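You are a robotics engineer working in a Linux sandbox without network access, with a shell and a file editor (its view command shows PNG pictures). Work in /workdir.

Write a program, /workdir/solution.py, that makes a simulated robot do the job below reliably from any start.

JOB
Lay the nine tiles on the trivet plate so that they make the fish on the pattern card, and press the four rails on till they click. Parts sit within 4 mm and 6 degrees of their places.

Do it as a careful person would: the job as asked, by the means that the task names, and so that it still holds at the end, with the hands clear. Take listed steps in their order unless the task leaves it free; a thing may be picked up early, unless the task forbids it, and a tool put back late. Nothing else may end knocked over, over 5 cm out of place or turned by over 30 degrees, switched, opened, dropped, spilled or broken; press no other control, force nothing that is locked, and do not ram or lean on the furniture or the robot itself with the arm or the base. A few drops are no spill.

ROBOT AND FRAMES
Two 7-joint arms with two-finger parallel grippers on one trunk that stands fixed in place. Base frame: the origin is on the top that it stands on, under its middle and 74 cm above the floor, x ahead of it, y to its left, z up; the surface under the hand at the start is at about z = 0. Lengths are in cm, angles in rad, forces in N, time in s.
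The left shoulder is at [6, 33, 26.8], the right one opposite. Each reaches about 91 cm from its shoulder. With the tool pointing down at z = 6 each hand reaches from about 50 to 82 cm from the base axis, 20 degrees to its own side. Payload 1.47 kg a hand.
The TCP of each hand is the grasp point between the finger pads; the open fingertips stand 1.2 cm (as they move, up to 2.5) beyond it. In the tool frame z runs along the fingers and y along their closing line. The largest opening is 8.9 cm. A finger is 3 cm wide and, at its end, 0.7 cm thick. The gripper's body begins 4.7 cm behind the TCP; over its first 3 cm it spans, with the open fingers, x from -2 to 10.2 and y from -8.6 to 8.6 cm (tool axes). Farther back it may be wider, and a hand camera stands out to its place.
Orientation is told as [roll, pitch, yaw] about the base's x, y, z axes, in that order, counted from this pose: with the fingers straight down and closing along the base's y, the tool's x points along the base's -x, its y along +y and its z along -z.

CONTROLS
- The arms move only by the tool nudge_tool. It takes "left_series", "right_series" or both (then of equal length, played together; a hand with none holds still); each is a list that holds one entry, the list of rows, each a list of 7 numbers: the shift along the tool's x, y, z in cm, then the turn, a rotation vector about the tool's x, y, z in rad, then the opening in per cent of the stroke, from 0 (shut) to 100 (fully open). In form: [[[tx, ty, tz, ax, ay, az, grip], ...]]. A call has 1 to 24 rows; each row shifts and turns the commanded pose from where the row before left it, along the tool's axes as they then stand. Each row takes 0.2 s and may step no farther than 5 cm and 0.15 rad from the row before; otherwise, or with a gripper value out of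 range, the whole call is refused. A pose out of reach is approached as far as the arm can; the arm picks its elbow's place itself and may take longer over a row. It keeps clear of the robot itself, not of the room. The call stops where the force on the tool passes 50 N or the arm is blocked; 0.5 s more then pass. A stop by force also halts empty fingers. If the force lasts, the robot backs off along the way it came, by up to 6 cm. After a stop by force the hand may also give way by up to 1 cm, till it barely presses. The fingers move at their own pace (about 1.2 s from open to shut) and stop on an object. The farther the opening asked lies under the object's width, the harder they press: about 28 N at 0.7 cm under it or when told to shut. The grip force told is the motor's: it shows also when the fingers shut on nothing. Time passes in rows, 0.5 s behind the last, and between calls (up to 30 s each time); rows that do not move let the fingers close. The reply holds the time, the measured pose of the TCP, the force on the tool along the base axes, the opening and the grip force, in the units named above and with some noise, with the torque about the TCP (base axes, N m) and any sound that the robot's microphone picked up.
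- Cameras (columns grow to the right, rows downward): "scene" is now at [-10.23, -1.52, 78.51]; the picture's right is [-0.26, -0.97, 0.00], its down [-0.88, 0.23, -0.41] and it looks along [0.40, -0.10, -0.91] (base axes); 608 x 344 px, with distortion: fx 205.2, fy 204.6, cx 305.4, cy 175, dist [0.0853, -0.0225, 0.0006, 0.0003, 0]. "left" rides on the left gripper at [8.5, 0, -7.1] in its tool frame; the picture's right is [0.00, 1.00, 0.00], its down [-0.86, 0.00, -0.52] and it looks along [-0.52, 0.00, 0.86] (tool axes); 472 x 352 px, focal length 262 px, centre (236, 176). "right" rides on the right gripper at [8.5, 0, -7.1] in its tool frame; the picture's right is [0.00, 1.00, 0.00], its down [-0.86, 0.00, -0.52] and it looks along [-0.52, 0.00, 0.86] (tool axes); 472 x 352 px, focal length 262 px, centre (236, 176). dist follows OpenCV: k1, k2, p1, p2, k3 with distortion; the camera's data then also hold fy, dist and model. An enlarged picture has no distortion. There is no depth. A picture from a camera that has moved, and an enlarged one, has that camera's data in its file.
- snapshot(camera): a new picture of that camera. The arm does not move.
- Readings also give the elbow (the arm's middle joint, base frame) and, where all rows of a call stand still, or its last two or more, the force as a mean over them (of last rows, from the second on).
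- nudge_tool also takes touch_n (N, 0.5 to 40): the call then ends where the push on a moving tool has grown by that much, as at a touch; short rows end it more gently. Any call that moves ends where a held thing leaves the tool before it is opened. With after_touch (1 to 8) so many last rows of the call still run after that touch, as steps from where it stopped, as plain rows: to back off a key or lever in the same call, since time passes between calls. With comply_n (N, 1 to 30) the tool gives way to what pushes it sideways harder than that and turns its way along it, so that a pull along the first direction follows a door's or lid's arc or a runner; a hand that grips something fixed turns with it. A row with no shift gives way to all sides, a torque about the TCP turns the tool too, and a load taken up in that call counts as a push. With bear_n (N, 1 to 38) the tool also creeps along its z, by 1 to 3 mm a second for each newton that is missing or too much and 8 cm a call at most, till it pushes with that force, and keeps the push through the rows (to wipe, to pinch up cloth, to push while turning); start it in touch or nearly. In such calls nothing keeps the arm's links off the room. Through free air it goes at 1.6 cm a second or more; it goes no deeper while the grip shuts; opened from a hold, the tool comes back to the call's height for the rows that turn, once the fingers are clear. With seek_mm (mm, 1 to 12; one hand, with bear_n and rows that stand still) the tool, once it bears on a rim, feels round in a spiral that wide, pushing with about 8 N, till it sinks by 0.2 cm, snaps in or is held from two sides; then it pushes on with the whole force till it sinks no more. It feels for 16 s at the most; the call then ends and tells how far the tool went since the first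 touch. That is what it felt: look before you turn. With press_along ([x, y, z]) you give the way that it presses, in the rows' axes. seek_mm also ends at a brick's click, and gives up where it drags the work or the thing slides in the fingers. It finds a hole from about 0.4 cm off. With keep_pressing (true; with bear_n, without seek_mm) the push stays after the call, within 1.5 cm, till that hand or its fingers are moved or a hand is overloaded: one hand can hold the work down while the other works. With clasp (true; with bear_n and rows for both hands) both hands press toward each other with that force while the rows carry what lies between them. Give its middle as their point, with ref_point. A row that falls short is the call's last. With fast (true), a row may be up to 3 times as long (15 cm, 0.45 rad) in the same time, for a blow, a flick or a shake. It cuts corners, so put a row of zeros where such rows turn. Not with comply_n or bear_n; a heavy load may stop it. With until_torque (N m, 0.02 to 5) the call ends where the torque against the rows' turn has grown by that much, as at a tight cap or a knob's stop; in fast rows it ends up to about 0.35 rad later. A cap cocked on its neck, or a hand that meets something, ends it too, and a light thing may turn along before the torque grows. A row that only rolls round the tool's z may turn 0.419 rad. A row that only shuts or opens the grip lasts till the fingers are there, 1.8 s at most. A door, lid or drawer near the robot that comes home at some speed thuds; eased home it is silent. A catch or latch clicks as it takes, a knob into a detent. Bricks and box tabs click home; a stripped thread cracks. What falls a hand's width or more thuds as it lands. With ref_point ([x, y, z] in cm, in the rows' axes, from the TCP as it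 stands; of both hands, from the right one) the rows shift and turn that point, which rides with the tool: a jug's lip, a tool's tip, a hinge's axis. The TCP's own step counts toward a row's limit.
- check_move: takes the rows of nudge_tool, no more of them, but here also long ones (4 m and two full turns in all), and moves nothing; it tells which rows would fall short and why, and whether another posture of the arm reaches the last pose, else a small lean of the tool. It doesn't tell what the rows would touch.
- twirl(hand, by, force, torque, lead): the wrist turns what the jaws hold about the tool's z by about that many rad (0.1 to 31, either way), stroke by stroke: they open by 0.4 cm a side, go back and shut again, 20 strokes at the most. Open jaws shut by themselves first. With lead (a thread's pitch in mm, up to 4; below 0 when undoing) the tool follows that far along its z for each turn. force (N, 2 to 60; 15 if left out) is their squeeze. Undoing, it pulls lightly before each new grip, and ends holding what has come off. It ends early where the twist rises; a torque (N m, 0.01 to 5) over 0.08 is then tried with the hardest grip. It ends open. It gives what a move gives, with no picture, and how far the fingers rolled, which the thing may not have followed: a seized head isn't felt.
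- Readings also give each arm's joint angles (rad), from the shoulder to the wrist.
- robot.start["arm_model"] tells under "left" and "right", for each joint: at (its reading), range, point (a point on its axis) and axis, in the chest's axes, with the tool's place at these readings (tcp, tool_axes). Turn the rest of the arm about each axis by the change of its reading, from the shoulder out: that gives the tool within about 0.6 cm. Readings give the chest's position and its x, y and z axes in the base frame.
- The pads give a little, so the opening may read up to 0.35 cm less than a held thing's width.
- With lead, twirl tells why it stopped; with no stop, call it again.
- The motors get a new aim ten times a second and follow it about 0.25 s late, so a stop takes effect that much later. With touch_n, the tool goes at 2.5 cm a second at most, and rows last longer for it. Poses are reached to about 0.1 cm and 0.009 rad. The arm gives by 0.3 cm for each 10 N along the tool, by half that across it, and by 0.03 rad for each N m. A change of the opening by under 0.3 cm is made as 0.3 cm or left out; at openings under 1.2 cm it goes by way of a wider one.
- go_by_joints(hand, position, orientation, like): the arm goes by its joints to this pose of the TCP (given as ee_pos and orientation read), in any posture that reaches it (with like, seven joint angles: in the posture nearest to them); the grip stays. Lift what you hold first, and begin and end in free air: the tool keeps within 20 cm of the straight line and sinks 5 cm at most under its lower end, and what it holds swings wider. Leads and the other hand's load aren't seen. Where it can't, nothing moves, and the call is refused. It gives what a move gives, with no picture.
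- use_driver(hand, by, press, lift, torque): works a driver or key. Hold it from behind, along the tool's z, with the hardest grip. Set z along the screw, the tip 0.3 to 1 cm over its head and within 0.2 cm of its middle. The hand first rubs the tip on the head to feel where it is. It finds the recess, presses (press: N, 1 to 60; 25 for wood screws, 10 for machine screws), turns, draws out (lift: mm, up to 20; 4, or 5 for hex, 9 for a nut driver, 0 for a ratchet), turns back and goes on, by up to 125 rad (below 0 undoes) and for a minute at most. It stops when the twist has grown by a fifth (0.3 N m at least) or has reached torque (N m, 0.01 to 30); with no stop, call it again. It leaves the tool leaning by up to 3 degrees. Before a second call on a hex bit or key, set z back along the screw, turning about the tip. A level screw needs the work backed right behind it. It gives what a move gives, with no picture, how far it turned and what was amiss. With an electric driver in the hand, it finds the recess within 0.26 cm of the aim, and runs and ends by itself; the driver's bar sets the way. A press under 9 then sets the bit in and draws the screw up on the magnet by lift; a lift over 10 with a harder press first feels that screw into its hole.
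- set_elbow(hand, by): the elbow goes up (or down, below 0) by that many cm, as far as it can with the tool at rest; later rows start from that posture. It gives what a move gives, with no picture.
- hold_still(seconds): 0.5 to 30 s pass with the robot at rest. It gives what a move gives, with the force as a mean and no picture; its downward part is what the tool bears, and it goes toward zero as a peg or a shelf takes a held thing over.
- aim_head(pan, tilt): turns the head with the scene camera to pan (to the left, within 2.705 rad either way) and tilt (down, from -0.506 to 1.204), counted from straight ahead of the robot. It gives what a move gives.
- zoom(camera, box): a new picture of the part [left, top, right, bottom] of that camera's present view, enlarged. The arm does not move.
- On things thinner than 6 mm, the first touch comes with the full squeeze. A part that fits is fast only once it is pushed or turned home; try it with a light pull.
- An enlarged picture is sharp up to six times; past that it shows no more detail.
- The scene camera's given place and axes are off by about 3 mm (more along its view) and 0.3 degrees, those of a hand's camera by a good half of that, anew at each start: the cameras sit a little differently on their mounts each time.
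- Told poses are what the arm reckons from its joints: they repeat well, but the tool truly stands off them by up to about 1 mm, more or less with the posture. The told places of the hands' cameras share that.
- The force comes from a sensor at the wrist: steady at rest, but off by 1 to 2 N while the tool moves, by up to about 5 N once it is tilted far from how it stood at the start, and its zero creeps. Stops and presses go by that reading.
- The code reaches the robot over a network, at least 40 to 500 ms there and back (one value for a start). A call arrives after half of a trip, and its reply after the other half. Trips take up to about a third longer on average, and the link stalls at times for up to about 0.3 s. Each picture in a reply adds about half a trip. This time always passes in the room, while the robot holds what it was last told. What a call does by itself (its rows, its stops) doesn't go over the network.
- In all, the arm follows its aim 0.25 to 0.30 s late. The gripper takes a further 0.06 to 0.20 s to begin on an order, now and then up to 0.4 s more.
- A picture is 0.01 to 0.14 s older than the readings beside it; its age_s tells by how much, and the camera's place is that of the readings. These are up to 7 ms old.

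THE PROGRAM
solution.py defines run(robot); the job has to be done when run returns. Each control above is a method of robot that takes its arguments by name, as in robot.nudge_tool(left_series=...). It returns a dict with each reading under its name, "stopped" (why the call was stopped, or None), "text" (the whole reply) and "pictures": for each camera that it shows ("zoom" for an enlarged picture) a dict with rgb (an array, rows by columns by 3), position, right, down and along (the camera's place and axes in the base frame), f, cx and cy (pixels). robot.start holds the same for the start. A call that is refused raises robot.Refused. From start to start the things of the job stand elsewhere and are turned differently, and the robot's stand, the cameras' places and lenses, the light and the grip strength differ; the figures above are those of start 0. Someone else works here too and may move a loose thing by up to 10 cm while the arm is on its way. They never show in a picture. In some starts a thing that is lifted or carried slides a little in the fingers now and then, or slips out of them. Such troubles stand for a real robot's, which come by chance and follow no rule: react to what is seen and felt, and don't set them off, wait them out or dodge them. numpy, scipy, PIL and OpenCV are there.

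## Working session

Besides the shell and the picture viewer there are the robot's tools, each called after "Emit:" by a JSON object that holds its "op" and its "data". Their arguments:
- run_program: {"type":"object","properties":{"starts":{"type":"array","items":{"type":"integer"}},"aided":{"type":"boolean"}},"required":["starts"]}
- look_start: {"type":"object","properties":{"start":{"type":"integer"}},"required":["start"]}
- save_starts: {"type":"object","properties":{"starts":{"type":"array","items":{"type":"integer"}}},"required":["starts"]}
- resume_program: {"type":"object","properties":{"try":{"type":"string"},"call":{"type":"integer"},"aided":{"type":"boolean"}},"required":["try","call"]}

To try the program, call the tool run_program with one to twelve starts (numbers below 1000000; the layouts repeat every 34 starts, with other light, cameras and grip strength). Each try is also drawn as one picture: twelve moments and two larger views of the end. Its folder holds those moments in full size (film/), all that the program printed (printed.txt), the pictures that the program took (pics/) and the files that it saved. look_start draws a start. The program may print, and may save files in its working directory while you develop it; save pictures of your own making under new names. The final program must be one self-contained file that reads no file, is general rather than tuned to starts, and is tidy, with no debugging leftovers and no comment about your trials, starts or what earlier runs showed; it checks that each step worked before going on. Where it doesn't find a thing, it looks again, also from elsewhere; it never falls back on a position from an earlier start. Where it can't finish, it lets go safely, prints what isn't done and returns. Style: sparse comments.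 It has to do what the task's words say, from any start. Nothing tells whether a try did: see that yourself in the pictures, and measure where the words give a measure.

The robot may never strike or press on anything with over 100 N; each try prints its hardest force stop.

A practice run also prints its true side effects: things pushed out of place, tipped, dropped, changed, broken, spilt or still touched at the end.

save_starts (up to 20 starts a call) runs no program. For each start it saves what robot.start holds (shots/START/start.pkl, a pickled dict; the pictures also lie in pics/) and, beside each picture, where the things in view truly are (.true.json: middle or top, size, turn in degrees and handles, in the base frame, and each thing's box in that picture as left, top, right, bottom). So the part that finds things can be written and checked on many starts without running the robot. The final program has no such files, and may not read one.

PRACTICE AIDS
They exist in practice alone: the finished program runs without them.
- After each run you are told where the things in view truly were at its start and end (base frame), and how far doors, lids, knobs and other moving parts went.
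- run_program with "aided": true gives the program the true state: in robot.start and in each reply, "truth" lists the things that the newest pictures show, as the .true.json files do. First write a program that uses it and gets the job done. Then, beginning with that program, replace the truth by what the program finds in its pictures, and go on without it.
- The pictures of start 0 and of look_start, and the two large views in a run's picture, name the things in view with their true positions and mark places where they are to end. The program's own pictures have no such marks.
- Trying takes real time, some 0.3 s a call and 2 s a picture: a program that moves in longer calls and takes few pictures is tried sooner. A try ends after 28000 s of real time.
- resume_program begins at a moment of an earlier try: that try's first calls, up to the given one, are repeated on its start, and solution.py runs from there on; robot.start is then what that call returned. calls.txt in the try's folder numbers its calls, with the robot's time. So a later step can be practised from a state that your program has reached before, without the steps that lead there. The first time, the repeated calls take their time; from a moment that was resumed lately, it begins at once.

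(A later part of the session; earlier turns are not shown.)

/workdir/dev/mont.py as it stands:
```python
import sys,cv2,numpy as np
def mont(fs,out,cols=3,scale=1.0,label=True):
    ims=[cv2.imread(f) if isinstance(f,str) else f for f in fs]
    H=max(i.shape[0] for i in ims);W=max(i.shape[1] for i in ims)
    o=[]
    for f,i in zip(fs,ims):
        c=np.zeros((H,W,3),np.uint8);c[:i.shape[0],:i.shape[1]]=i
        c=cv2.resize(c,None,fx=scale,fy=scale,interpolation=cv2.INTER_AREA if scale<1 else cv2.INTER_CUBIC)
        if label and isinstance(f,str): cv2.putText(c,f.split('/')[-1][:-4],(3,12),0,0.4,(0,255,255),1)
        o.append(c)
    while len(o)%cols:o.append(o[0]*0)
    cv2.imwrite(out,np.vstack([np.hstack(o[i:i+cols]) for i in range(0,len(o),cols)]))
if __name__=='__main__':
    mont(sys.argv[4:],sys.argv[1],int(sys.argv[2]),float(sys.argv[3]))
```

```bash
cd /workdir && cat src/50_bench.py
```

```text
LAY_PITCH = 5.04
TILE_ORDER = (4, 1, 3, 5, 7, 0, 2, 6, 8)
SEATS = [(0, np.array([-PIN_LINE, 0, np.pi / 2])), (0, np.array([PIN_LINE, 0, np.pi / 2])),
         (1, np.array([0, -PIN_LINE, 0])), (1, np.array([0, PIN_LINE, 0]))]
LOOKOUTS = [(8, 12), (8, -12), (20, -52), (0, -60), (45, -30), (35, 0), (45, 30), (20, 52), (0, 60), (55, 55), (70, 30),
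            (70, -30), (55, -55)]
RAIL_TOPS = (THICKNESS, 1.9, 2.6, 3.3, 4.0)


def box_corners(centre, axes, low, high):
    return centre + np.array(list(itertools.product(*zip(low, high)))) @ axes.T


def cell_of(part):
    return np.r_[LAY_PITCH * CELLS[part.tile], 0]


class Bench:
    """Knows where the things lie, and looks for them."""

    def __init__(self, rig):
        self.rig, self.room = rig, rig.room
        self.parts, self.plate, self.plate_known = [], None, False
        self.finder, self.planner = None, Planner(rig.room)
        self.working = set(HANDS)
        self.calibrated = set()
        self.table = [np.zeros(2)] + [arm.base for arm in self.room.arms.values()]
        self.leads = []
        self.charted = True
        self.match = 0  # DEV

    def lift_hands(self):
        rows = {}
        for hand in HANDS:
            p, R = self.rig.pose(hand)
            rows[hand + "_series"] = [[[*map(float, R.T @ UP * max(46 - p[2], 0) / 10), 0, 0, 0, 100]] * 10]
        self.rig.call("nudge_tool", **rows)

    def read_card(self):
        rig = self.rig
        if self.room.card is None:
            self.lift_hands()
        for pan in (0, 0.5, -0.5):
            rig.aim(pan, 0.85)
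            sighting = find_card(rig.zoom(box_corners(np.zeros(3), turn3(pan), (40, -40, 0), (80, 40, 25))))
            if sighting is None:
                continue
            self.room.place_card(sighting[0])
            self.use(None)
            middle = card_point(sighting[0], 0, 0) - rig.head["position"]
            rig.aim(np.arctan2(middle[1], middle[0]), np.arctan2(-middle[2], np.linalg.norm(middle[:2])))
            view = rig.zoom(card_point(sighting[0], *(12 * SQUARE).T))
            sighting = find_card(view)
            pattern = sighting and read_pattern(view, sighting[1])
            if pattern is not None:
                self.room.place_card(sighting[0])
                self.finder = TileFinder(pattern)
                self.table += list(placed(sighting[0], np.array([(s * CARD_HALF, CARD_FOOT, 0) for s in (-1, 1)]))[:, :2])
                return
        raise Setback("the pattern card was not made out")

    def rise(self, hand):
        p, R = self.rig.pose(hand)
        if p[2] < 8:
            self.rig.glide(hand, [(np.r_[p[:2], 9], R)])

    def use(self, hand):
        """Sends every arm but this one to rest."""
        for other in sorted(self.working - {hand}, key=lambda h: -self.rig.pose(h)[0][2]):
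            self.rise(other)
            self.rig.travel(other, self.room.rest[other])
            self.working.discard(other)
        if hand:
            self.working.add(hand)
            self.rise(hand)

    def reach(self, poses, margin, opening, hands=HANDS, drop=0.0):
        """Brings a hand to one of the poses, the one at work if that is about as easy. Gives that hand, or None."""
        options = []
        for hand in hands:
            cost, q = self.rig.best_posture(hand, poses, margin, opening, drop)
            options.append((cost + 2.5 * (hand not in self.working) + (hand not in self.calibrated), hand, q))
        cost, hand, q = min(options, default=(np.inf, None, None))
        if cost < np.inf:
            self.use(hand)
            self.rig.set_opening(hand, opening)
            self.rig.travel(hand, q)
            return hand

    def tile(self, index):
        return next((part for part in self.parts if part.tile == index), None)

    def rail_on(self, seat):
        return next((part for part in self.laid() if np.allclose(part.seat[:2], seat[:2])), None)

    def laid(self):
        return [part for part in self.parts if part.seat is not None]

    def loose(self):
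        return [part for part in self.parts if part.seat is None]

    def missing(self):
        return len(self.parts) < 13 or not self.plate_known

    def over_plate(self, part):
        return np.abs(placed(relative(self.plate, part.pose), part.rim())[:, :2]).max(1).min() < PLATE_HALF

    def forget(self, part, lead):
        self.parts.remove(part)
        self.leads.append(np.array(lead[:2]))

    def distance(self, points, but=None):
        """Distance to the plate, its pins and the parts."""
        local = (points - at_height(self.plate[:2], 0)) @ turn3(self.plate[2])
        plate = box_distance(np.abs(local) - [PLATE_HALF, PLATE_HALF, PLATE_TOP])
        tab = box_distance(np.abs(local - [0, PLATE_HALF, 0]) - [2.1, 3.6, PLATE_TOP])
        pins = box_distance(np.abs(local[:, None] - at_height(PINS, 0)) - [0.3, 0.3, LAID_TOP]).min(1)
        return np.minimum.reduce([plate, tab, pins] + [part.distance(points) for part in self.parts if part is not but])

    def off_table(self, places):
        """How far places lie outside the stretch of table that things were seen standing on."""
        hull = ConvexHull(np.vstack([self.table, placed(self.plate, at_height(PLATE_HALF * SQUARE, 0))[:, :2]])).equations
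        return (places[..., :2] @ hull[:, :2].T + hull[:, 2]).max(-1)

    def move_plate(self, pose):
        for part in self.laid():
            part.lay(compose(pose, relative(self.plate, part.pose)), part.centre[2])
        self.plate = pose

    def lose_plate(self):
        self.plate_known = False
        self.leads.append(self.plate[:2])
        raise Setback("the plate is not where it was seen")

    def enter(self, part):
        if self.room.card_distance(part.centre) > 0:
            print("DEV found", part.name, part.centre.round(1), np.degrees(part.axes[2, :2]).round(0), "ON EDGE" * part.on_edge) if self.calibrated else 0  # DEV
            self.parts.append(part)
            self.table.append(part.centre[:2])

    def adopt(self, part):
        """Counts a part as laid if it lies at its place or near enough to be slid there."""
        pose = relative(self.plate, part.pose)
        if part.rail is None:
            off = pose - cell_of(part)
            if np.abs(off[:2]).max() < 1.2 and abs(off[2]) < 0.3 and part.lies_on(PLATE_TOP):
                part.seat = cell_of(part)
        elif not part.on_edge and part.centre[2] < LAID_TOP + 0.7 and part.axes[2, 2] > np.cos(0.075):
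            for kind, seat in SEATS:
                if (kind == part.rail and np.linalg.norm(pose[:2] - seat[:2]) < 0.6 and abs(np.sin(pose[2] - seat[2])) < 0.05
                        and self.rail_on(seat) is None):
                    part.seat = seat
        if part.seat is not None:
            part.lay(part.pose, LAID_TOP)
        return part.seat is not None

    def strange_rails(self, view, kind, tops, but=None):
        """Rails of a kind in a view that are not among the known ones."""
        known = [part for part in self.parts if part.rail is not None and part is not but]

        def strange(centre, axes):
            pixel = view.project(centre)
            return not any(abs(axes[:, 0] @ part.axes[:, 0]) > 0.98 and (np.abs(
                (view.on_level(pixel, part.centre[2]) - part.centre) @ part.axes[:, :2]) < (2.5, 1.3)).all() for part in known)

        for top in tops:
            found = [Part(centre, axes, rail=seen) for seen, centre, axes in find_rails(view, top) if strange(centre, axes)]
            known += found
            if any(part.rail == kind for part in found):
                return [part for part in found if part.rail == kind]
        standing = find_rails_on_edge(view, kind) if view.tool and view.position[2] < 35 else []
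        return [Part(centre, axes, rail=kind, on_edge=True) for centre, axes in standing if strange(centre, axes)]

    def find_tile(self, view, index, place, reach):
        """A tile near a place, as (centre, axes), or None; lying flat on the table or the plate wins a near tie."""
        found = self.finder.search(view, index, place, reach)
        if found is None:
            return None
        centre, axes, match = found
        fits = [(centre, axes, match - 0.015)]
        for top in (THICKNESS, LAID_TOP):
            spot = view.on_level(view.project(centre), top)
            out = np.inf if self.plate is None else np.abs(relative(self.plate, spot)[:2]).max()
            if (top == LAID_TOP) == (out < PLATE_HALF + 1):
                fits.append(self.finder.fit(view, index, spot, turn3(flat_pose(centre, axes)[2]), LEVEL))
        return max(fits, key=lambda fit: fit[2])[:2]

    def note(self, view, lead=None):
        """Enters the missing things that a view shows; near a lead it looks harder."""
        if not self.plate_known:
            sighting = find_plate(view)
            if sighting and self.room.card_distance(np.r_[sighting[0][:2], 0]) > 0:
                self.move_plate(sighting[0])
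                self.plate_known = sighting[1]
        if any(self.tile(index) is None for index in range(9)):
            for index, centre, axes, _ in self.finder.all(view):
                if self.tile(index) is None:
                    self.enter(Part(centre, axes, tile=index))
        for index in range(9) if lead is not None else ():
            found = self.tile(index) is None and self.find_tile(view, index, lead, 12)
            if found:
                self.enter(Part(*found, tile=index))
        for kind in (0, 1):
            wanted = 2 - sum(part.rail == kind for part in self.parts)
            for part in self.strange_rails(view, kind, RAIL_TOPS if view.tool else RAIL_TOPS[:1])[:wanted] if wanted else []:
                self.enter(part)

    def peer(self, place, height):
        """A hand camera's view down on a place, or None."""
        options = []
        for hand, lean in itertools.product(HANDS, (0, 10)):
            base = self.room.arms[hand].base
            azimuth = np.arctan2(*(place - base)[::-1])
            eye = base + unit(azimuth) * np.clip(np.linalg.norm(place - base) + lean, 26, 66)
            turned = tool_axes(azimuth + np.arange(4) * np.pi / 2, CAMERA_TILT)
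            cost = np.linalg.norm(eye - place) + 0.05 * np.linalg.norm(place - base) - 4 * (hand in self.working)
            options.append((cost, hand, [(np.r_[eye, height] - R @ CAMERA_AT, R) for R in turned]))
        for _, hand, poses in sorted(options, key=lambda option: option[0]):
            if self.reach(poses, 3.0, STROKE, [hand]):
                return self.rig.look(hand)

    def peer_round(self, places, height, close=False):
        for place in places:
            place = np.array(place[:2], float)
            view = self.missing() and self.peer(place, height)
            if view:
                self.note(view, place if close else None)

    def survey(self):
        """Looks where things went missing, then from the head, then all round, till everything is known."""
        self.peer_round(self.leads[-3:], 30, True)
        if self.missing():
            self.use(None)
            self.rig.aim(0, 1.15)
        for x, y in itertools.product((42, 8, 70), (0, -40, 40)):
            if self.missing():
                self.note(self.rig.zoom(box_corners(np.array([x, y, 0]), np.eye(3), (-27, -27, 0), (27, 27, 0))))
        print("DEV head survey", len(self.parts), self.plate_known, "lacks", [i + 1 for i in range(9) if not self.tile(i)], [p.rail for p in self.parts if p.rail is not None])  # DEV
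        if self.plate is not None and not self.plate_known:
            self.peer_round([self.plate], 36)
        self.peer_round([lead + 7 * unit(a) for lead in self.leads[-2:] for a in (0, 2.1, 4.2)], 25, True)
        self.peer_round(LOOKOUTS, 42)
        if not self.missing():
            self.leads = []

    def view_plate(self, quarters, hands):
        """A hand with its view of the whole plate, turned by any of so many quarter turns; or None."""
        yaws = self.plate[2] + np.array(quarters) * np.pi / 2
        for height in (17, 23):
            hand = self.reach([(np.r_[self.plate[:2] - 3 * unit(a), height], tool_axes(a)) for a in yaws], 2.5, STROKE, hands)
            if hand:
                return self.rig.look(hand)

    def calibrate(self, hand):
        """Finds how the hand's camera sits, from views of the plate with the hand turned all ways."""
        views, poses = [], []
        for quarter in range(4):
            view = self.view_plate([quarter], [hand])
            pose, support = fit_plate(view, self.plate, 1.3) if view else (None, np.zeros(2))
            if support.min() > 25:
                views.append(view)
                poses.append(pose)
                self.move_plate(pose)
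        if views:
            self.rig.mount[hand], pose = fit_mount(views, poses)
            self.move_plate(pose)
        elif not self.laid():
            self.lose_plate()
        self.calibrated.add(hand)
        print("DEV mount", hand, len(views), self.rig.mount[hand].round(4), self.plate.round(3))  # DEV

    def fit(self, view, part, centre, axes, free):
        """Fits a part; gives its centre and axes, or None."""
        if part.rail is None:
            centre, axes, match = self.finder.fit(view, part.tile, centre, axes, free)
        else:
            fitter = fit_rail_on_edge if part.on_edge else fit_rail
            centre, axes, match = fitter(view, part.rail, centre, axes, [k for k in free if k != 3])
        self.match = round(match, 2)  # DEV
        return (centre, axes) if match > (0.82 if part.rail is None else 0.45) else None

    def measure_rail(self, view, part, centre, axes):
        """Fits a rail from a guess, level where it lies flat on the table or the plate. Tells whether it is there."""
        fit = self.fit(view, part, centre, axes, ANYHOW)
        if not fit:
            return False
        part.centre, part.axes = fit
        for level in (0, PLATE_TOP):
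            if part.lies_on(level):
                top = level + part.thickness
                part.lay(flat_pose(view.on_level(view.project(part.centre), top), part.axes), top)
                part.centre, part.axes = self.fit(view, part, part.centre, part.axes, LEVEL) or (part.centre, part.axes)
                break
        return True

    def refind(self, view, part):
        """Measures a part anew; forgets it if it isn't there."""
        if part.rail is None:
            for reach in (1.5, 11):
                found = self.find_tile(view, part.tile, part.centre[:2], reach)
                if found:
                    part.centre, part.axes = found
                    return True
        else:
            others = self.strange_rails(view, part.rail, RAIL_TOPS, part)
            unmoved = Part(part.centre, part.axes, rail=part.rail, on_edge=part.on_edge)
            for other in sorted(others, key=lambda o: np.linalg.norm(o.centre - part.centre)) + [unmoved]:
                part.on_edge = other.on_edge
                end_for_end = turn3(np.pi * (other.axes[:, 0] @ part.axes[:, 0] < 0))
                if self.measure_rail(view, part, other.centre, other.axes @ end_for_end):
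                    return True
        self.forget(part, part.centre)
        return False

    def sight_plate(self, view, whole):
        """Measures the plate by its edges and by the parts that lie on it; the edges lead if the view holds it whole."""
        fits = [(part, self.fit(view, part, part.centre, part.axes, LEVEL)) for part in self.laid()]
        fits = [(part, *fit) for part, fit in fits if fit]
        marks, pixels = np.zeros((0, 3)), np.zeros((0, 2))
        for part, centre, axes in fits:
            spots = at_height(1.8 * SQUARE if part.rail is None else [(s * RAIL_HOLES[part.rail], 0) for s in (-1, 1)], 0)
            spots = spots[view.sees(centre + spots @ axes.T)]
            marks = np.vstack([marks, placed(relative(self.plate, part.pose), spots) + LAID_TOP * UP])
            pixels = np.vstack([pixels, view.project(centre + spots @ axes.T)])
        pose, support = fit_plate(view, self.plate)
        if support.min() < (25 if whole else 10) or not whole and len(fits) > 1:
            if not fits and count_pins(view, self.plate) < 2:
                self.lose_plate()
            shifts = [centre[:2] - part.centre[:2] for part, centre, _ in fits] or [np.zeros(2)]
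            pose = self.plate + np.r_[np.median(shifts, axis=0), 0]
        z = view.position[2]  # DEV
        pose = register(view, pose, marks, pixels, *((1.0, 0.5) if whole else (0.25, 0.1)))
        print("DEV plate", (relative(self.plate, pose) * [10, 10, 57.3]).round(1), support, len(marks), round(view.position[2] - z, 2))  # DEV
        self.move_plate(pose)

    def chart(self):
        """Measures where the laid parts lie on the plate; those that are off their places count as loose again."""
        view = self.view_plate(range(4), self.calibrated) or self.view_plate(range(4), HANDS)
        if view is None:
            raise Setback("there is no room to look at the plate")
        self.sight_plate(view, True)
        for part in self.laid():
            if part.rail is not None:
                part.centre, part.axes = self.fit(view, part, part.centre, part.axes, LEVEL) or (part.centre, part.axes)
            elif all(other.distance(part.centre - UP) > 3.5 for other in self.loose() if self.over_plate(other)):
                part.seat = None
                if self.refind(view, part):
                    self.adopt(part)
        self.charted = True
        print("DEV chart", *[f"{p.tile}:{(wrap((relative(self.plate, p.pose) - p.seat) * [1, 1, 2]) * [10, 10, 28.6]).round(1)}" for p in self.laid()])  # DEV

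    def corners(self, part):
        return placed(relative(self.plate, part.pose), at_height(part.half * SQUARE, 0))[:, :2]

    def overhang(self, part, seat):
        """How far a laid part stands into the room of a rail."""
        return (self.corners(part) @ seat[:2]).max() / PIN_LINE - (PIN_LINE - RAIL_WIDTH / 2)

    def crookedness(self, part):
        """Above zero if a laid tile would be in the way of the next tile or rail."""
        off = np.abs(self.corners(part) - part.seat[:2] - TILE_SIDE / 2 * SQUARE).max() - 0.28
        if any(other.rail is None for other in self.loose()):
            return off
        return max([off] + [self.overhang(part, seat) for _, seat in SEATS if self.rail_on(seat) is None])
```

```bash
cd /workdir && cat src/30_rig.py src/40_plan.py
```

```text
class Setback(Exception):
    """A step did not work out; the caller may try it another way."""


class Rig:
    """The robot's controls, with poses as arrays and moves checked against the room."""

    def __init__(self, robot):
        self.robot = robot
        self.room = Room(robot.start)
        self.state = dict(robot.start)
        self.reply = robot.start
        self.grip = {h: 100.0 for h in HANDS}
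        self.mount = {h: np.zeros(6) for h in HANDS}
        self.head = None
        self.random = np.random.default_rng(0)

    def call(self, name, **arguments):
        try:
            self.reply = getattr(self.robot, name)(**arguments)
        except self.robot.Refused as refusal:
            raise Setback(f"{name} refused: {refusal}") from None
        self.state.update(self.reply)
        for h in HANDS:
            self.room.joints[h] = np.array(self.state[h + "_joint angles"])
        return self.reply

    def pose(self, hand):
        R = Rotation.from_euler("xyz", self.state[hand + "_orientation"]).as_matrix() @ DOWN
        return np.array(self.state[hand + "_ee_pos"]), R

    def opening(self, hand):
        return self.state[hand + "_opening"]

    def rows(self, hand, poses, step, turn=0.14):
        p, R = self.pose(hand)
        rows = []
        for goal, axes in poses:
            twist = Rotation.from_matrix(R.T @ axes).as_rotvec()
            n = int(np.ceil(max(np.linalg.norm(goal - p) / step, np.linalg.norm(twist) / turn, 1e-6)))
            for _ in range(n):
                rows.append([*map(float, R.T @ (goal - p) / n), *map(float, twist / n), self.grip[hand]])
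                R = R @ Rotation.from_rotvec(twist / n).as_matrix()
            p = goal
        return rows

    def nudge(self, hand, rows, **options):
        """Plays the rows; returns why they were stopped, if they were."""
        for i in range(0, len(rows), 24):
            if self.call("nudge_tool", **{hand + "_series": [rows[i:i + 24]]}, **options)["stopped"]:
                return self.reply["stopped"]
        return None

    def glide(self, hand, poses, step=4.0, **options):
        return self.nudge(hand, self.rows(hand, poses, step), **options)

    def shift(self, hand, by, step=4.0, **options):
        p, R = self.pose(hand)
        return self.glide(hand, [(p + by, R)], step, **options)

    def set_opening(self, hand, opening):
        grip = float(np.clip(100 * opening / STROKE, 0, 100))
        if grip != self.grip[hand] or abs(self.opening(hand) - opening) > 0.3:
            self.grip[hand] = grip
            self.nudge(hand, [[0, 0, 0, 0, 0, 0, grip]])

    def travel(self, hand, goal):
        """Goes by the joints to a posture, on a way that is clear."""
        arm = self.room.arms[hand]
        for _ in range(3):
            start, rest = self.room.joints[hand], self.room.rest[hand]
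            way = self.find_way(hand, start, goal)
            if way is None:
                out, back = self.find_way(hand, start, rest), self.find_way(hand, rest, goal)
                if out is None or back is None:
                    raise Setback(f"no clear way for the {hand} arm")
                way = out + back[1:]
            for q in [q for a, b in zip(way, way[1:]) for q in self.split_leg(arm, a, b)]:
                self.go(hand, q)
                joints = arm.forward([q, self.room.joints[hand]])[2]
                print("DEV ASTRAY", hand, q.round(2), self.room.joints[hand].round(2)) if np.abs(joints[0] - joints[1]).max() > 3 else 0  # DEV
                if np.abs(joints[0] - joints[1]).max() > 4 and q is not goal:
                    break
            else:
                return
        raise Setback(f"the {hand} arm does not keep to its way")

    def go(self, hand, q, halvings=2):
        p, R = (v[0] for v in self.room.arms[hand].forward(q)[:2])
        angles = Rotation.from_matrix(R @ DOWN).as_euler("xyz")
        try:
            self.call("go_by_joints", hand=hand, position=p.tolist(), orientation=angles.tolist(), like=q.tolist())
        except Setback:
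            print("DEV REFUSED", hand, self.room.joints[hand].round(2), q.round(2), p.round(0))  # DEV
            if not halvings:
                raise
            for part_way in ((self.room.joints[hand] + q) / 2, q):
                self.go(hand, part_way, halvings - 1)
        if self.reply["stopped"] or np.linalg.norm(self.pose(hand)[0] - p) > 1.5:
            raise Setback(f"the {hand} arm was held up: {self.reply['stopped']}")

    def split_leg(self, arm, a, b):
        t = np.linspace(0, 1, 9)[:, None]
        p = arm.forward(a + t * (b - a))[0]
        if segment_distance(p, p[0], p[-1]).max() < 12 and p[:, 2].min() > min(p[0, 2], p[-1, 2]) - 3:
            return [b]
        return self.split_leg(arm, a, (a + b) / 2) + self.split_leg(arm, (a + b) / 2, b)

    def waypoints(self, arm, ends, count, scatter):
        """Postures to go by: the ends raised, and scattered ones with the tool hanging down."""
        p, R = arm.forward(ends)[:2]
        raised, lifted = arm.inverse(np.tile(ends, (2, 1)), np.r_[p + 10 * UP, p + 24 * UP], np.r_[R, R], 15)
        q = ends[0] + self.random.uniform(-0.1, 1.1, (count, 7)) * (ends[1] - ends[0]) + self.random.normal(0, scatter, (count, 7))
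        q = np.clip(q - self.random.uniform(0, 0.6, (count, 1)) * np.eye(7)[1], arm.low + 0.1, arm.high - 0.1)
        p, R = arm.forward(q)[:2]
        yaws = np.arctan2(-R[:, 1, 0] - R[:, 0, 1], R[:, 1, 1] - R[:, 0, 0])
        q, reached = arm.inverse(q, np.c_[p[:, :2], np.clip(p[:, 2], 18, 55)], tool_axes(yaws), 12)
        return np.r_[raised[lifted], q[reached]]

    def find_way(self, hand, start, goal):
        """Postures with clear straight legs between them, or None."""
        arm, opening = self.room.arms[hand], self.opening(hand)

        def leeway(q):
            """Room, room to the robot itself, height, the wrist's distance from the first axis, and the tool's hang."""
            at, axes, points, _ = arm.forward(q)
            wrist = np.linalg.norm(points[:, 5, :2] - arm.base, axis=1)
            return np.stack([*self.room.clearance(hand, q, opening, self.room.joints), at[:, 2], wrist, -axes[:, 2, 2]], 1)

        def clear(a, b):
            return (leeway(np.linspace(a, b, 4 + int(np.abs(b - a).max() / 0.05))) > needs).all()

        ends = np.array([start, goal])
        needs = np.minimum((3, 2, 9, 9, 0.5), leeway(ends).min(0) - (0.3, 0.3, 0.7, 0.5, 0.1))
        if clear(start, goal):
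            return [start, goal]
        for count, scatter in ((30, 0.3), (150, 0.35), (600, 0.5), (1500, 0.8)):
            nodes = self.waypoints(arm, ends, count, scatter)
            nodes = np.r_[ends, nodes[(leeway(nodes) > needs + (0.5, 0.5, 0, 2, 0)).all(1)]]
            apart = np.linalg.norm((nodes[:, None] - nodes) * (1, 1, 1, 1, 0.7, 0.7, 0.3), axis=-1)
            queue, done = [(0, 0, [0])], set()
            while queue:
                _, length, way = heapq.heappop(queue)
                i = way[-1]
                if i in done or len(way) > 1 and not clear(nodes[way[-2]], nodes[i]):
                    continue
                if i == 1:
                    return [*nodes[way[:-1]], goal]
                done.add(i)
                for j in {1, *np.argsort(apart[i])[:16].tolist()} - done:
                    heapq.heappush(queue, (length + apart[i, j] + 1.3 * apart[j, 1], length + apart[i, j] + 0.4, way + [j]))

    def best_posture(self, hand, poses, margin, opening, drop):
        """The easiest posture for any of the poses that is clear there and so much lower, as (cost, posture)."""
        arm = self.room.arms[hand]
        q = np.vstack([arm.postures(p, R) for p, R in poses])
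        if not len(q):
            return np.inf, None
        at, axes = arm.forward(q)[:2]
        low, reached = arm.inverse(q, at - drop * UP, axes, 8)
        room = np.min([self.room.clearance(hand, state, opening, self.room.rest) for state in (q, low)], axis=(0, 1))
        cost = np.maximum(arm.strain(q), arm.strain(low)) + 0.1 * np.abs(q - self.room.joints[hand]).sum(1)
        cost[(room < margin) | ~reached | (drop > 0) & (np.minimum(low - arm.low, arm.high - low).min(1) < 0.1)] = np.inf
        return cost.min(), q[cost.argmin()]

    def settle(self, hand, p, R):
        """Goes to a pose, anew where the joints came to rest too far off."""
        for _ in range(3):
            at, axes = self.pose(hand)
            if np.linalg.norm((at - p)[:2]) + 4 * abs(Rotation.from_matrix(axes @ R.T).as_rotvec()[2]) < 0.085:
                return
            self.glide(hand, [(p, R)], 2.0)

    def bear(self, hand, force, rows=()):
        """Pushes down with a force, at rest and then through the rows."""
        rest = [[0, 0, 0, 0, 0, 0, self.grip[hand]]] * 3
        return self.nudge(hand, rest + list(rows), bear_n=force, press_along=(-self.pose(hand)[1][2]).tolist())

    def feel(self, hand, by):
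        """Moves slowly; tells whether it met something."""
        return self.shift(hand, by, 0.13, touch_n=4) is not None

    def look(self, hand):
        picture = self.call("snapshot", camera=hand)["pictures"][hand]
        return View(picture, self.pose(hand), self.opening(hand), self.mount[hand])

    def aim(self, pan, tilt):
        self.call("aim_head", pan=float(np.clip(pan, -2.7, 2.7)), tilt=float(np.clip(tilt, 0, 1.2)))
        self.head = self.call("snapshot", camera="scene")["pictures"]["scene"]

    def zoom(self, points):
        """An enlarged picture from the head that holds the points."""
        head = self.head
        local = (points - head["position"]) @ np.array([head["right"], head["down"], head["along"]]).T
        lens = np.array([[head["f"], 0, head["cx"]], [0, head.get("fy", head["f"]), head["cy"]], [0, 0, 1]])
        rays = at_height(np.clip(local[:, :2] / np.maximum(local[:, 2:], 1), -1.6, 1.6), 1)
        pixels = cv2.projectPoints(rays, np.zeros(3), np.zeros(3), lens, np.array(head.get("dist", [0] * 5), float))[0][:, 0]
        size = np.array(np.shape(head["rgb"])[1::-1])
        low = np.clip(pixels.min(0), 0, size - 30)
        box = np.r_[low, np.clip(pixels.max(0), low + 30, size)]
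        return View(self.call("zoom", camera="scene", box=box.astype(int).tolist())["pictures"]["zoom"])


CARRY_GAP, HOVER = 3.1, 6.0
SHALLOW, DEEP = 0.7, 0.9

Grip = namedtuple("Grip", "offset axes")
Take = namedtuple("Take", "hand grip posture margin cost")
Plan = namedtuple("Plan", "cost margin hand grip hover goal spin bend")


class Part:
    """A tile (told by its cell) or a rail (0 short, 1 long), with the middle and the axes of its top face."""

    def __init__(self, centre, axes, tile=None, rail=None, on_edge=False):
        self.centre, self.axes, self.tile, self.rail, self.on_edge = centre, axes, tile, rail, on_edge
        self.turns = np.arange(4) * np.pi / 2 if rail is None else np.array([0, np.pi])
        self.seat, self.clicked = None, False

    @property
    def name(self):
        return f"tile {self.tile + 1}" if self.rail is None else ("a short rail", "a long rail")[self.rail]

    @property
    def pose(self):
        return flat_pose(self.centre, self.axes)

    @property
    def thickness(self):
        return RAIL_WIDTH if self.on_edge else THICKNESS

    @property
    def width(self):
        return TILE_SIDE if self.rail is None else THICKNESS if self.on_edge else RAIL_WIDTH

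    @property
    def half(self):
        return np.array([TILE_SIDE / 2 if self.rail is None else RAIL_HALF[self.rail], self.width / 2])

    def lay(self, pose, top):
        self.centre, self.axes = np.r_[pose[:2], top], turn3(pose[2])

    def lies_on(self, level):
        slack = 0.3 if self.rail is None else 0.45
        return abs(self.centre[2] - self.thickness - level) < slack and self.axes[2, 2] > np.cos(0.065)

    def distance(self, points):
        """Distance to the part and to all that is under it."""
        local = (points - self.centre) @ self.axes
        return box_distance(np.concatenate([np.abs(local[..., :2]) - self.half, local[..., 2:]], -1))

    def tool(self, grip):
        return self.centre + self.axes @ grip.offset, self.axes @ grip.axes

    def rim(self):
        """Points round the part, in its own frame."""
        t = np.linspace(0, 1, 12, endpoint=False)[:, None, None]
        return at_height(((SQUARE + t * (np.roll(SQUARE, 1, 0) - SQUARE)) * self.half).reshape(-1, 2), 0)

    def grip(self, depth, turn, pitch=0.0, shift=0.0):
        R = tool_axes(turn, pitch)
        return Grip([shift, 0, 1.5 * abs(np.sin(pitch)) - depth] - tip_length(self.width) * R[:, 2], R)

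    def any_grips(self):
        """Tool poses in the part's frame, also leaning and off the middle."""
        shifts = (0,) if self.rail is None else (0, -3.5, 3.5, -5.5, 5.5)
        return [self.grip(DEEP, *way) for way in itertools.product(self.turns, (0, -0.25, 0.25, -0.5, 0.5), shifts)]


def tool_for(grip, pose, top):
    """The tool's pose that holds a part level at a planar pose; takes one pose or many."""
    turn = Rotation.from_rotvec(pose[..., 2:] * UP).as_matrix()
    return at_height(pose[..., :2], top) + turn @ grip.offset, turn @ grip.axes


def fingertips(p, R, opening, tip):
    """Points on the ends of the two fingers."""
    return p + [(x, s * (opening / 2 + y), tip) for x in np.linspace(-1.5, 1.5, 7) for s in (-1, 1) for y in (0, 0.6)] @ R.T


def carry_way(start, goal, spin, bend):
    t = np.linspace(0, 1, 20)[:, None]
    line = goal[:2] - start[:2]
    across = turn2(np.pi / 2) @ line / (np.linalg.norm(line) + 1e-6)
    turn = spin + wrap(goal[2] - start[2] - spin)
    return np.c_[start[:2] + t * line + bend * np.sin(np.pi * t) * across, start[2] + turn * np.clip(1.5 * t - 0.3, 0, 1)]


class Planner:
    """Chooses hand, grip and way for carrying a part low over the table, by playing the arm's motion through."""

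    def __init__(self, room):
        self.room = room
        self.missed = []

    def margins(self, hand, q, opening):
        room, body = self.room.clearance(hand, q, opening, self.room.rest)
        return np.minimum(room, body - 0.5)

    def doubt(self, hand, p, R):
        """Cost of a grip that is like one that failed before."""
        return sum(3 * (abs(R[:, 1] @ axes[:, 1]) > 0.9) + 3 * (hand == used and R[:, 0] @ axes[:, 0] > 0.9)
                   for used, at, axes in self.missed if np.linalg.norm(p - at) < 1.5)

    def takes(self, part, grips, distance):
        """Ways to take the part where it lies; `distance` tells what is near it."""
        found = []
        for hand, grip in itertools.product(HANDS, grips):
            p, R = part.tool(grip)
            tips = fingertips(p, R, part.width + 1.1, tip_length(part.width))
            arm = self.room.arms[hand]
            q = arm.postures(p, R) if tips[:, 2].min() > 0.1 and R[2, 2] < -0.7 else []
            if not len(q):
                continue
            room = distance(tips).min()
            margin = np.minimum(self.margins(hand, q, part.width + 1.1), 1.4 + 7 * room)
            extra = (6 * max(0.5 - room, 0) + 3 * np.arccos(-grip.axes[2, 2]) + 0.3 * np.abs(grip.offset[0])
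                     + 4 * (tips - part.centre).dot(part.axes[:, 2]).min() + 4 * DEEP + self.doubt(hand, p, R))
            cost = arm.strain(q) + 2 * np.maximum(3 - margin, 0)
            found += [Take(hand, grip, q[i], margin[i], extra) for i in np.argsort(cost)[:4] if margin[i] > -0.3]
        return found

    def plans(self, part, takes, goals, top, bends=(0,)):
        """Plans for bringing the part to any of the goals, best first."""
        found = []
        for hand, arm in self.room.arms.items():
            options = [(take, goal, spin, bend) for take in takes if take.hand == hand for goal in goals for bend in bends
                       for spin in wrap(goal[2] - part.pose[2]) + np.array([0, -2, 2]) * np.pi if abs(spin) < 4.8]
            if not options:
                continue
            ways = np.array([carry_way(part.pose, *option[1:]) for option in options])
            ways = np.concatenate([ways, ways[:, -1:]], 1)
            tops = np.r_[np.full(ways.shape[1] - 1, CARRY_GAP + part.thickness), top]
            p, R = map(np.array, zip(*(tool_for(option[0].grip, way, tops) for option, way in zip(options, ways))))
            q = np.array([option[0].posture for option in options])
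            at, axes = arm.forward(q)[:2]
            hover, good = arm.inverse(q, at + HOVER * UP, axes, 8)
            track = [hover]
            for k in range(ways.shape[1]):
                q, reached = arm.inverse(q, p[:, k], R[:, k], 4)
                good &= reached & (np.minimum(q - arm.low, arm.high - q).min(1) > 0.1)
                track.append(q)
            track = np.stack(track, 1)
            for i in np.flatnonzero(good):
                (_, grip, _, margin, extra), goal, spin, bend = options[i]
                load = np.array([placed(pose, part.rim()) for pose in ways[i, 1:]]) + (CARRY_GAP + 0.6) * UP
                margin = min(margin, self.margins(hand, track[i], part.width + 1.1).min(),
                             self.room.fixed_distance(load).min() + 1.0)
                cost = (extra + arm.strain(track[i]).max() + 2 * max(3.5 - margin, 0)
                        + 0.1 * np.abs(np.diff(track[i], axis=0)).sum() + 0.03 * abs(bend))
                found.append(Plan(cost, margin, hand, grip, hover[i], goal, spin, bend))
        return sorted(found, key=lambda plan: plan.cost)

    def routes(self, part, takes, goals, top):
        """As plans, on curved ways too where the straight ones are tight."""
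        found = self.plans(part, takes, goals, top)
        if not found or found[0].margin < min(2.5, max(take.margin for take in takes) - 0.3):
            found += self.plans(part, takes, goals, top, (-16, -8, 8, 16))
        return sorted((plan for plan in found if plan.margin > -0.3), key=lambda plan: plan.cost)

    def drag(self, part, way):
        """A plan for drawing a part along with the shut fingers set on its top, or None."""
        found = []
        for hand, yaw, pitch in itertools.product(HANDS, np.arange(8) * np.pi / 4, (0, -0.3, 0.3, -0.55, 0.55)):
            arm, R = self.room.arms[hand], tool_axes(yaw, pitch)
            offset = -R @ (-1.5 * np.sign(R[2, 0]) * (pitch != 0), 0, tip_length(0))
            q = arm.postures(part.centre + offset, R)
            if not len(q):
                continue
            hover, above = arm.inverse(q, part.centre + offset + HOVER * UP, R, 8)
            end, along = arm.inverse(q, part.centre + offset + np.r_[way, 0], R, 8)
            margin = np.min([self.margins(hand, posture, 0) for posture in (hover, q, end)], axis=0)
            cost = arm.strain(q) + 2 * np.maximum(3 - margin, 0) + 3 * abs(pitch) + self.doubt(hand, part.centre + offset, R)
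            found += [Plan(cost[i], margin[i], hand, Grip(part.axes.T @ offset, part.axes.T @ R), hover[i], way, 0, 0)
                      for i in np.flatnonzero(above & along & (margin > 0))]
        return min(found, key=lambda plan: plan.cost, default=None)
```

```bash
cd /workdir && cat dev/pics.py dev/tv.py && python3 dev/pics.py runs/023_start66 1025 1045; ls runs/023_start66/pics | tail -30
```

```text
import sys,glob
d=sys.argv[1]
pics=[f.split('/')[-1] for f in sorted(glob.glob(d+'/pics/*.png'),key=lambda f:int(f.split('/')[-1].split('_')[0])) if '/000_' not in f]
calls=[l.split() for l in open(d+'/calls.txt') if 'snapshot' in l or 'zoom' in l]
lo,hi=(float(sys.argv[2]),float(sys.argv[3])) if len(sys.argv)>2 else (0,1e9)
print(len(pics),len(calls))
for p,c in zip(pics,calls):
    if lo<=float(c[1])<=hi: print(p,c[0],c[1])
import sys,glob,time,json
sys.path.insert(0,'dev');import geo,mont,lay
exec(''.join(open(f).read() for f in sorted(glob.glob('src/*.py'))))
np.set_printoptions(precision=2,suppress=True,linewidth=150)
M=np.array([[0,1,0],[-.856,0,-.517],[-.517,0,.856]])
def view(f,opening=8.89,mount=np.zeros(6)):
    c=geo.load(f[:-4])
    if c['position'][2]>70: return View(c)
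    R=Rotation.from_matrix(np.array([c['right'],c['down'],c['along']]).T@M).as_matrix()
    return View(c,(c['position']-R@CAMERA_AT,R),opening,np.array(mount,float))
def finder_of(d):
    for f in sorted(glob.glob(d+'/pics/*zoom.png'))[1:]:
        v=view(f);r=find_card(v);pat=r and read_pattern(v,r[1])
        if pat is not None: return TileFinder(pat),pat
95 95
555_left.png 502 1036.6
557_left.png 504 1043.1
527_right.json
527_right.png
531_right.json
531_right.png
548_right.json
548_right.png
555_left.json
555_left.png
557_left.json
557_left.png
560_left.json
560_left.png
562_left.json
562_left.png
564_left.json
564_left.png
566_left.json
566_left.png
568_left.json
568_left.png
570_left.json
570_left.png
572_left.json
572_left.png
574_left.json
574_left.png
576_left.json
576_left.png
578_left.json
578_left.png
```

```bash
cd /workdir && sed -n 300,547p src/20_vision.py
```

```text
            if best[2] > 0.93:
                break
        return None if best[0] is None else best

    def all(self, view):
        pixels, places = view.plan_view(THICKNESS, 4, *view.footprint())
        mask = ((remap(view.blue, pixels) > 0.3) & (remap(view.open, pixels) > 0.99)).astype(np.uint8)
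        labels, _ = ndimage.label(cv2.morphologyEx(mask, cv2.MORPH_CLOSE, np.ones((5, 5), np.uint8)))
        found = []
        for k, box in enumerate(ndimage.find_objects(labels), 1):
            spots = places[box][labels[box] == k]
            if len(spots) < 5 or np.ptp(spots, axis=0).max() > 15:
                continue
            for _ in range(3):
                for _, centre, axes, _ in found:
                    middle = view.on_level(view.project(centre), THICKNESS)[:2]
                    spots = spots[np.abs((spots - middle) @ axes[:2, :2]).max(1) > 3.2]
                if len(spots) < 5:
                    break
                hit = self.near(view, spots.mean(0), 3.4)
                if hit is None or any(hit[0] == f[0] for f in found):
                    break
                found.append(hit)
        return found


def descend(misfit, x, probe, stride, rounds=12):
    """Gauss-Newton with a bounded step."""
    for _ in range(rounds):
        r = misfit(x)
        J = np.array([(misfit(x + d) - misfit(x - d)) / (2 * probe) for d in probe * np.eye(len(x))]).T
        step = np.linalg.lstsq(J.T @ J + 1e-6 * np.eye(len(x)), -J.T @ r, rcond=None)[0]
        x = x + step * min(1, stride / (np.abs(step).max() + 1e-12))
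        if np.abs(step).max() < 0.001:
            break
    return x


def hole_rims(kind):
    """Points round a rail's two holes, in its own frame with the top at zero, and their normals."""
    normals = at_height(unit(np.linspace(0, 2 * np.pi, 16, endpoint=False)).T, 0)
    points = [HOLE_RADIUS * normals + [s * RAIL_HOLES[kind], 0, 0] for s in (-1, 1)]
    return np.vstack(points), np.vstack([normals, normals])


def fit_rail(view, kind, centre, axes, free, reach=0.5):
    """Fits a rail's top by its outline and holes, as TileFinder.fit does a tile's. Gives centre, axes, match."""
    rims, rim_normals = hole_rims(kind)
    for span in (reach, 0.2, 0.12):
        outline, normals = box_outline(view, flat_pose(centre, axes), (RAIL_HALF[kind], RAIL_WIDTH / 2), (-THICKNESS, 0), 0.5)
        sides = find_edges(view, view.cool, centre + outline @ axes.T, normals @ axes.T, span, 2.5)
        holes = find_edges(view, view.red, centre + rims @ axes.T, rim_normals @ axes.T, min(span, 0.3), 4)
        if holes[2].sum() < 8:
            return centre, axes, 0.0

        def misfit(x):
            c, R = displaced(centre, axes, free, x)
            return np.r_[0.3 * edge_misfit(view, c + outline @ R.T, sides), edge_misfit(view, c + rims @ R.T, holes), x]

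        x = least_squares(misfit, np.zeros(len(free)), loss="cauchy", f_scale=0.5).x
        centre, axes = displaced(centre, axes, free, x)
    close = np.abs(edge_misfit(view, centre + rims @ axes.T, holes)) < max(0.8, 0.06 / view.pixel_size(centre))
    return centre, axes, close.sum() / len(rims)


def find_rails(view, top=THICKNESS):
    """Rails at about a height, as (kind, centre, axes), told by their two holes in a strip of darker wood."""
    scale = 7
    pixels, places = view.plan_view(top, scale, *view.footprint())
    blur = max(0.08 / view.pixel_size(np.r_[view.footprint()[0], top]), 0.3)
    light = np.log(remap(cv2.GaussianBlur(view.light, (0, 0), blur), pixels) + 1)
    xx, xy, yy = (ndimage.gaussian_filter(light, 0.25 * scale, order=o) for o in ((0, 2), (1, 1), (2, 0)))
    pits = (0.25 * scale) ** 2 * (xx + yy - np.hypot(xx - yy, 2 * xy)) / 2
    brown = cv2.blur(remap(view.blue, pixels), (9, 9)) < -0.3
    peaks = (pits > 0.08) & (pits == ndimage.maximum_filter(pits, 9)) & brown & (remap(view.open, pixels) > 0.99)
    spots = places[peaks][np.argsort(-pits[peaks])][:40]
    found, used = [], set()
    for j, i in ((j, i) for j in range(len(spots)) for i in range(j)):
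        along = spots[j] - spots[i]
        kind = int(np.linalg.norm(along) / 2 > np.mean(RAIL_HOLES))
        if abs(np.linalg.norm(along) / 2 - RAIL_HOLES[kind]) > 0.3 or used & {i, j}:
            continue
        pose = np.r_[spots[i] + along / 2, np.arctan2(along[1], along[0])]
        run = np.linspace(-1, 1, 25) * (RAIL_HALF[kind] - 0.5)
        strips = placed(pose, np.stack(np.broadcast_arrays(run, np.array([[0.55], [-0.55], [2.1], [-2.1]]), top), -1))
        seen, blue = view.sees(strips), view.sample(view.blue, strips)
        if seen.all(0).sum() < 10:
            continue
        blue = blue[:, seen.all(0)]
        wood = np.median(blue[:2])
        even = wood < -0.35 and np.percentile(np.abs(blue[:2] - wood), 85) < 0.2
        if even and np.percentile(blue[2:].max(0), 20) > wood + 0.12 and np.median(blue[2:].min(0)) > wood - 0.08:
            centre, axes, match = fit_rail(view, kind, np.r_[pose[:2], top], turn3(pose[2]), LEVEL)
            if match > 0.4:
                found.append((kind, centre, axes))
                used |= {i, j}
    return found


def fit_rail_on_edge(view, kind, centre, axes, free):
    """As fit_rail, for a rail that stands on a narrow side and so shows no holes from above."""
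    for span in (0.7, 0.3, 0.2):
        outline, normals = box_outline(view, flat_pose(centre, axes), (RAIL_HALF[kind], THICKNESS / 2), (-RAIL_WIDTH, 0), 0.5)
        sides = find_edges(view, view.cool, centre + outline @ axes.T, normals @ axes.T, span, 2.0)

        def misfit(x):
            c, R = displaced(centre, axes, free, x)
            return np.r_[edge_misfit(view, c + outline @ R.T, sides), x]

        x = least_squares(misfit, np.zeros(len(free)), loss="cauchy", f_scale=1.0).x
        centre, axes = displaced(centre, axes, free, x)
    close = normals[sides[2]][np.abs(edge_misfit(view, centre + outline @ axes.T, sides)) < 1.5]
    ends = (close[:, 0] > 0).any() + (close[:, 0] < 0).any()
    return centre, axes, min((close[:, 1] > 0).sum(), (close[:, 1] < 0).sum()) / (normals[:, 1] > 0).sum() * (ends > 0)


def find_rails_on_edge(view, kind):
    """Rails of a kind that stand on a narrow side, as (centre, axes)."""
    scale = 5
    pixels, places = view.plan_view(1.5, scale, *view.footprint())
    blue, seen = remap(view.blue, pixels), remap(view.open, pixels) > 0.99
    wood = seen & (blue < -0.2)
    if wood.sum() < 200:
        return []
    found = []
    for darker in (0.16, 0.26):
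        mask = np.uint8(seen & (blue < np.median(blue[wood]) - darker))
        labels, _ = ndimage.label(cv2.morphologyEx(mask, cv2.MORPH_OPEN, np.ones((3, 3), np.uint8)))
        for k, box in enumerate(ndimage.find_objects(labels), 1):
            middle, size, angle = cv2.minAreaRect(np.float32(places[box][labels[box] == k]))
            if abs(max(size) - 2 * RAIL_HALF[kind] - 0.8) > 2 or min(size) > 4:
                continue
            pixel, axes = view.project(np.r_[middle, 1.5]), turn3(np.radians(angle) + np.pi / 2 * (size[1] > size[0]))
            fits = [fit_rail_on_edge(view, kind, view.on_level(pixel, under + 1.5) + 0.6 * UP, axes, RAISED)
                    for under in (0, LAID_TOP)]
            centre, axes, match = max(fits, key=lambda f: f[2])
            if match > 0.75 and 1.6 < centre[2] < 4.7 and all(np.linalg.norm(centre - f[0]) > 1 for f in found):
                found.append((centre, axes))
    return found


def plate_edges(view, pose, reach):
    points, normals = box_outline(view, pose, (PLATE_HALF, PLATE_HALF), (0, PLATE_TOP), 0.3)
    keep = (np.abs(points[:, 0]) > 2.9) | (points[:, 1] < 0)
    points, normals = points[keep], normals[keep]
    world, ways = placed(pose, points), normals @ turn3(pose[2]).T
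    found = find_edges(view, np.sqrt(view.red), world, ways, reach, 0.4)
    inside, outside = (pick_pixels(view.blue, found[0] + k * found[1]) for k in (-4, 4))
    steep = ((world - view.position) * ways).sum(1) < 1.7 * view.position[2]
    return points, normals, (*found[:2], found[2] & steep & (outside < inside - 0.12) & (inside > -0.35))


def fit_plate(view, pose, reach=0.6):
    """Fits the plate's outline. Gives the pose and how many points bear it out along its x and y."""
    start = pose
    for span in (reach, min(reach, 0.4), 0.15):
        points, normals, found = plate_edges(view, pose, span)
        if found[2].sum() < 12:
            return start, np.zeros(2)
        weight = np.where(points[found[2], 2] > 0, 1, 0.5)

        def misfit(x):
            return np.r_[weight * edge_misfit(view, placed(x, points), found), 0.3 * (x - start) * [1, 1, 10]]

        pose = least_squares(misfit, pose, loss="cauchy", f_scale=0.7 + 3 * span, x_scale=[1, 1, 0.1]).x
    close = np.abs(edge_misfit(view, placed(pose, points), found)) < 1.0
    return pose, np.abs(normals[found[2]][close, :2]).sum(0)


def count_pins(view, pose):
    pins = placed(pose, at_height(PINS, 1.5))
    return (view.sees(pins) & (view.sample(ndimage.minimum_filter(view.blue, 7), pins) < -1.15)).sum()


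def register(view, pose, marks, pixels, edge_weight, slack):
    """The plate's pose by its edges and by marks on it; corrects the camera's height and tilt to suit."""
    centre, axes = np.r_[pose[:2], LAID_TOP], turn3(pose[2])
    points, _, found = plate_edges(view, pose, 0.25)
    weight = edge_weight * np.where(points[found[2], 2] > 0, 1, 0.4)

    def misfit(x):
        c, R = displaced(centre, axes, ANYHOW, x)
        errors = np.r_[edge_misfit(view, c + (points - LAID_TOP * UP) @ R.T, found),
                       (view.project(c + (marks - LAID_TOP * UP) @ R.T) - pixels).ravel()]
        softened = np.sign(errors) * np.sqrt(np.log1p((errors / 0.8) ** 2))
        return np.r_[softened * np.r_[weight, np.ones(pixels.size)], x / [slack, slack, 0.12, 0.012, 0.012, 0.3 * slack]]

    c, R = displaced(centre, axes, ANYHOW, least_squares(misfit, np.zeros(6), x_scale=0.01).x)
    pose = flat_pose(c, R)
    back = turn3(pose[2]) @ R.T
    view.position, view.axes = np.r_[c[:2], LAID_TOP] + back @ (view.position - c), view.axes @ back.T
    return pose


def fit_mount(views, poses):
    """How a hand's camera sits on its mount, from its views of the plate. Gives that and the plate's pose."""
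    spread = np.r_[0.2, 0.2, 0.25, [0.004] * 3]
    edges = [plate_edges(view, pose, 0.3) for view, pose in zip(views, poses)]

    def misfit(x):
        errors = [x[:6] / spread, x[9:] / 0.04]
        for view, (points, _, found), slack in zip(views, edges, x[9:].reshape(-1, 3)):
            view.remount(x[:6])
            pixels = edge_misfit(view, placed(x[6:9], points) + slack, found)
            errors.append(0.5 * np.tanh(pixels) * np.where(points[found[2], 2] > 0, 1, 0.4))
        return np.concatenate(errors)

    x = least_squares(misfit, np.r_[np.zeros(6), poses[-1], np.zeros(3 * len(views))], x_scale="jac").x
    return x[:6], x[6:9]


def find_plate(view):
    """The plate as (pose, whether its tab was made out), or None."""
    scale = 2
    pixels, places = view.plan_view(PLATE_TOP, scale, *view.footprint())
    seen = remap(view.open, pixels) > 0.99
    blue, light = remap(view.blue, pixels), remap(view.light, pixels)
    wood = seen & (blue < -0.2) & (blue > -0.85)
    if wood.sum() < 200:
        return None
    bright, tone = np.median(light[wood]), np.median(blue[wood])
    wood = seen & (np.abs(blue - tone) < 0.15) & (light > 0.55 * bright)
    dark = seen & (blue > tone + 0.2) & (blue < tone + 0.75) & (light < 0.62 * bright)
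    cover = (dark | (seen & (blue > 0.5))).astype(np.float32) - wood
    steps = np.arange(-17 * scale, 17 * scale + 1) / scale
    window = np.stack(np.meshgrid(steps, steps), -1)
    best = (0,)
    for yaw in np.radians(np.arange(0, 90, 4)):
        extent = np.abs(window @ turn2(yaw)).max(-1)
        inside, ring = (extent < PLATE_HALF) & (extent > 6.5), (extent > PLATE_HALF + 0.3) & (extent < PLATE_HALF + 2)
        within = cv2.filter2D(cover, -1, np.float32(inside / inside.sum()), borderType=cv2.BORDER_CONSTANT)
        around = cv2.filter2D(np.float32(wood) - dark, -1, np.float32(ring / ring.sum()), borderType=cv2.BORDER_CONSTANT)
        score = np.maximum(within, 0) * np.maximum(around, 0)
        best = max(best, (score.max(), yaw, tuple(places.reshape(-1, 2)[score.argmax()])))
    if best[0] < 0.2:
        return None
    pose, support = fit_plate(view, np.r_[best[2], best[1]], 1.2)
    if support.min() < 12:
        return None
    tab = np.array([(x, PLATE_HALF + y, PLATE_TOP) for x in (-1.5, -1.2, 1.2, 1.5) for y in (1.3, 2.0, 2.7)])
    evidence = []
    for k in range(4):
        spots = (placed(pose + [0, 0, k * np.pi / 2], tab)[:, :2] - places[0, 0]) * scale
        evidence.append(pick_pixels(np.float32(dark) - wood, spots).mean())
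    order = np.argsort(evidence)[::-1]
    pose[2] = wrap(pose[2] + order[0] * np.pi / 2)
    return pose, evidence[order[1]] < -0.3 and evidence[order[0]] > evidence[order[1]] + 0.5 or (
        evidence[order[0]] > 0.7 and evidence[order[1]] < 0.2)
```

```bash
cd /workdir && python3 dev/mont.py tmp/m66.png 2 1.6 runs/023_start66/pics/555_left.png runs/023_start66/pics/557_left.png; grep "mount" runs/023_start66/dev.log
```

```text
DEV mount left 3 [ 0.0481 -0.0594 -0.251   0.0015 -0.0019  0.0003] [ 25.613 -25.887   1.539]
DEV mount right 4 [-0.089  -0.1263 -0.0141  0.0009 -0.0029  0.0006] [ 25.528 -26.069   1.541]
```

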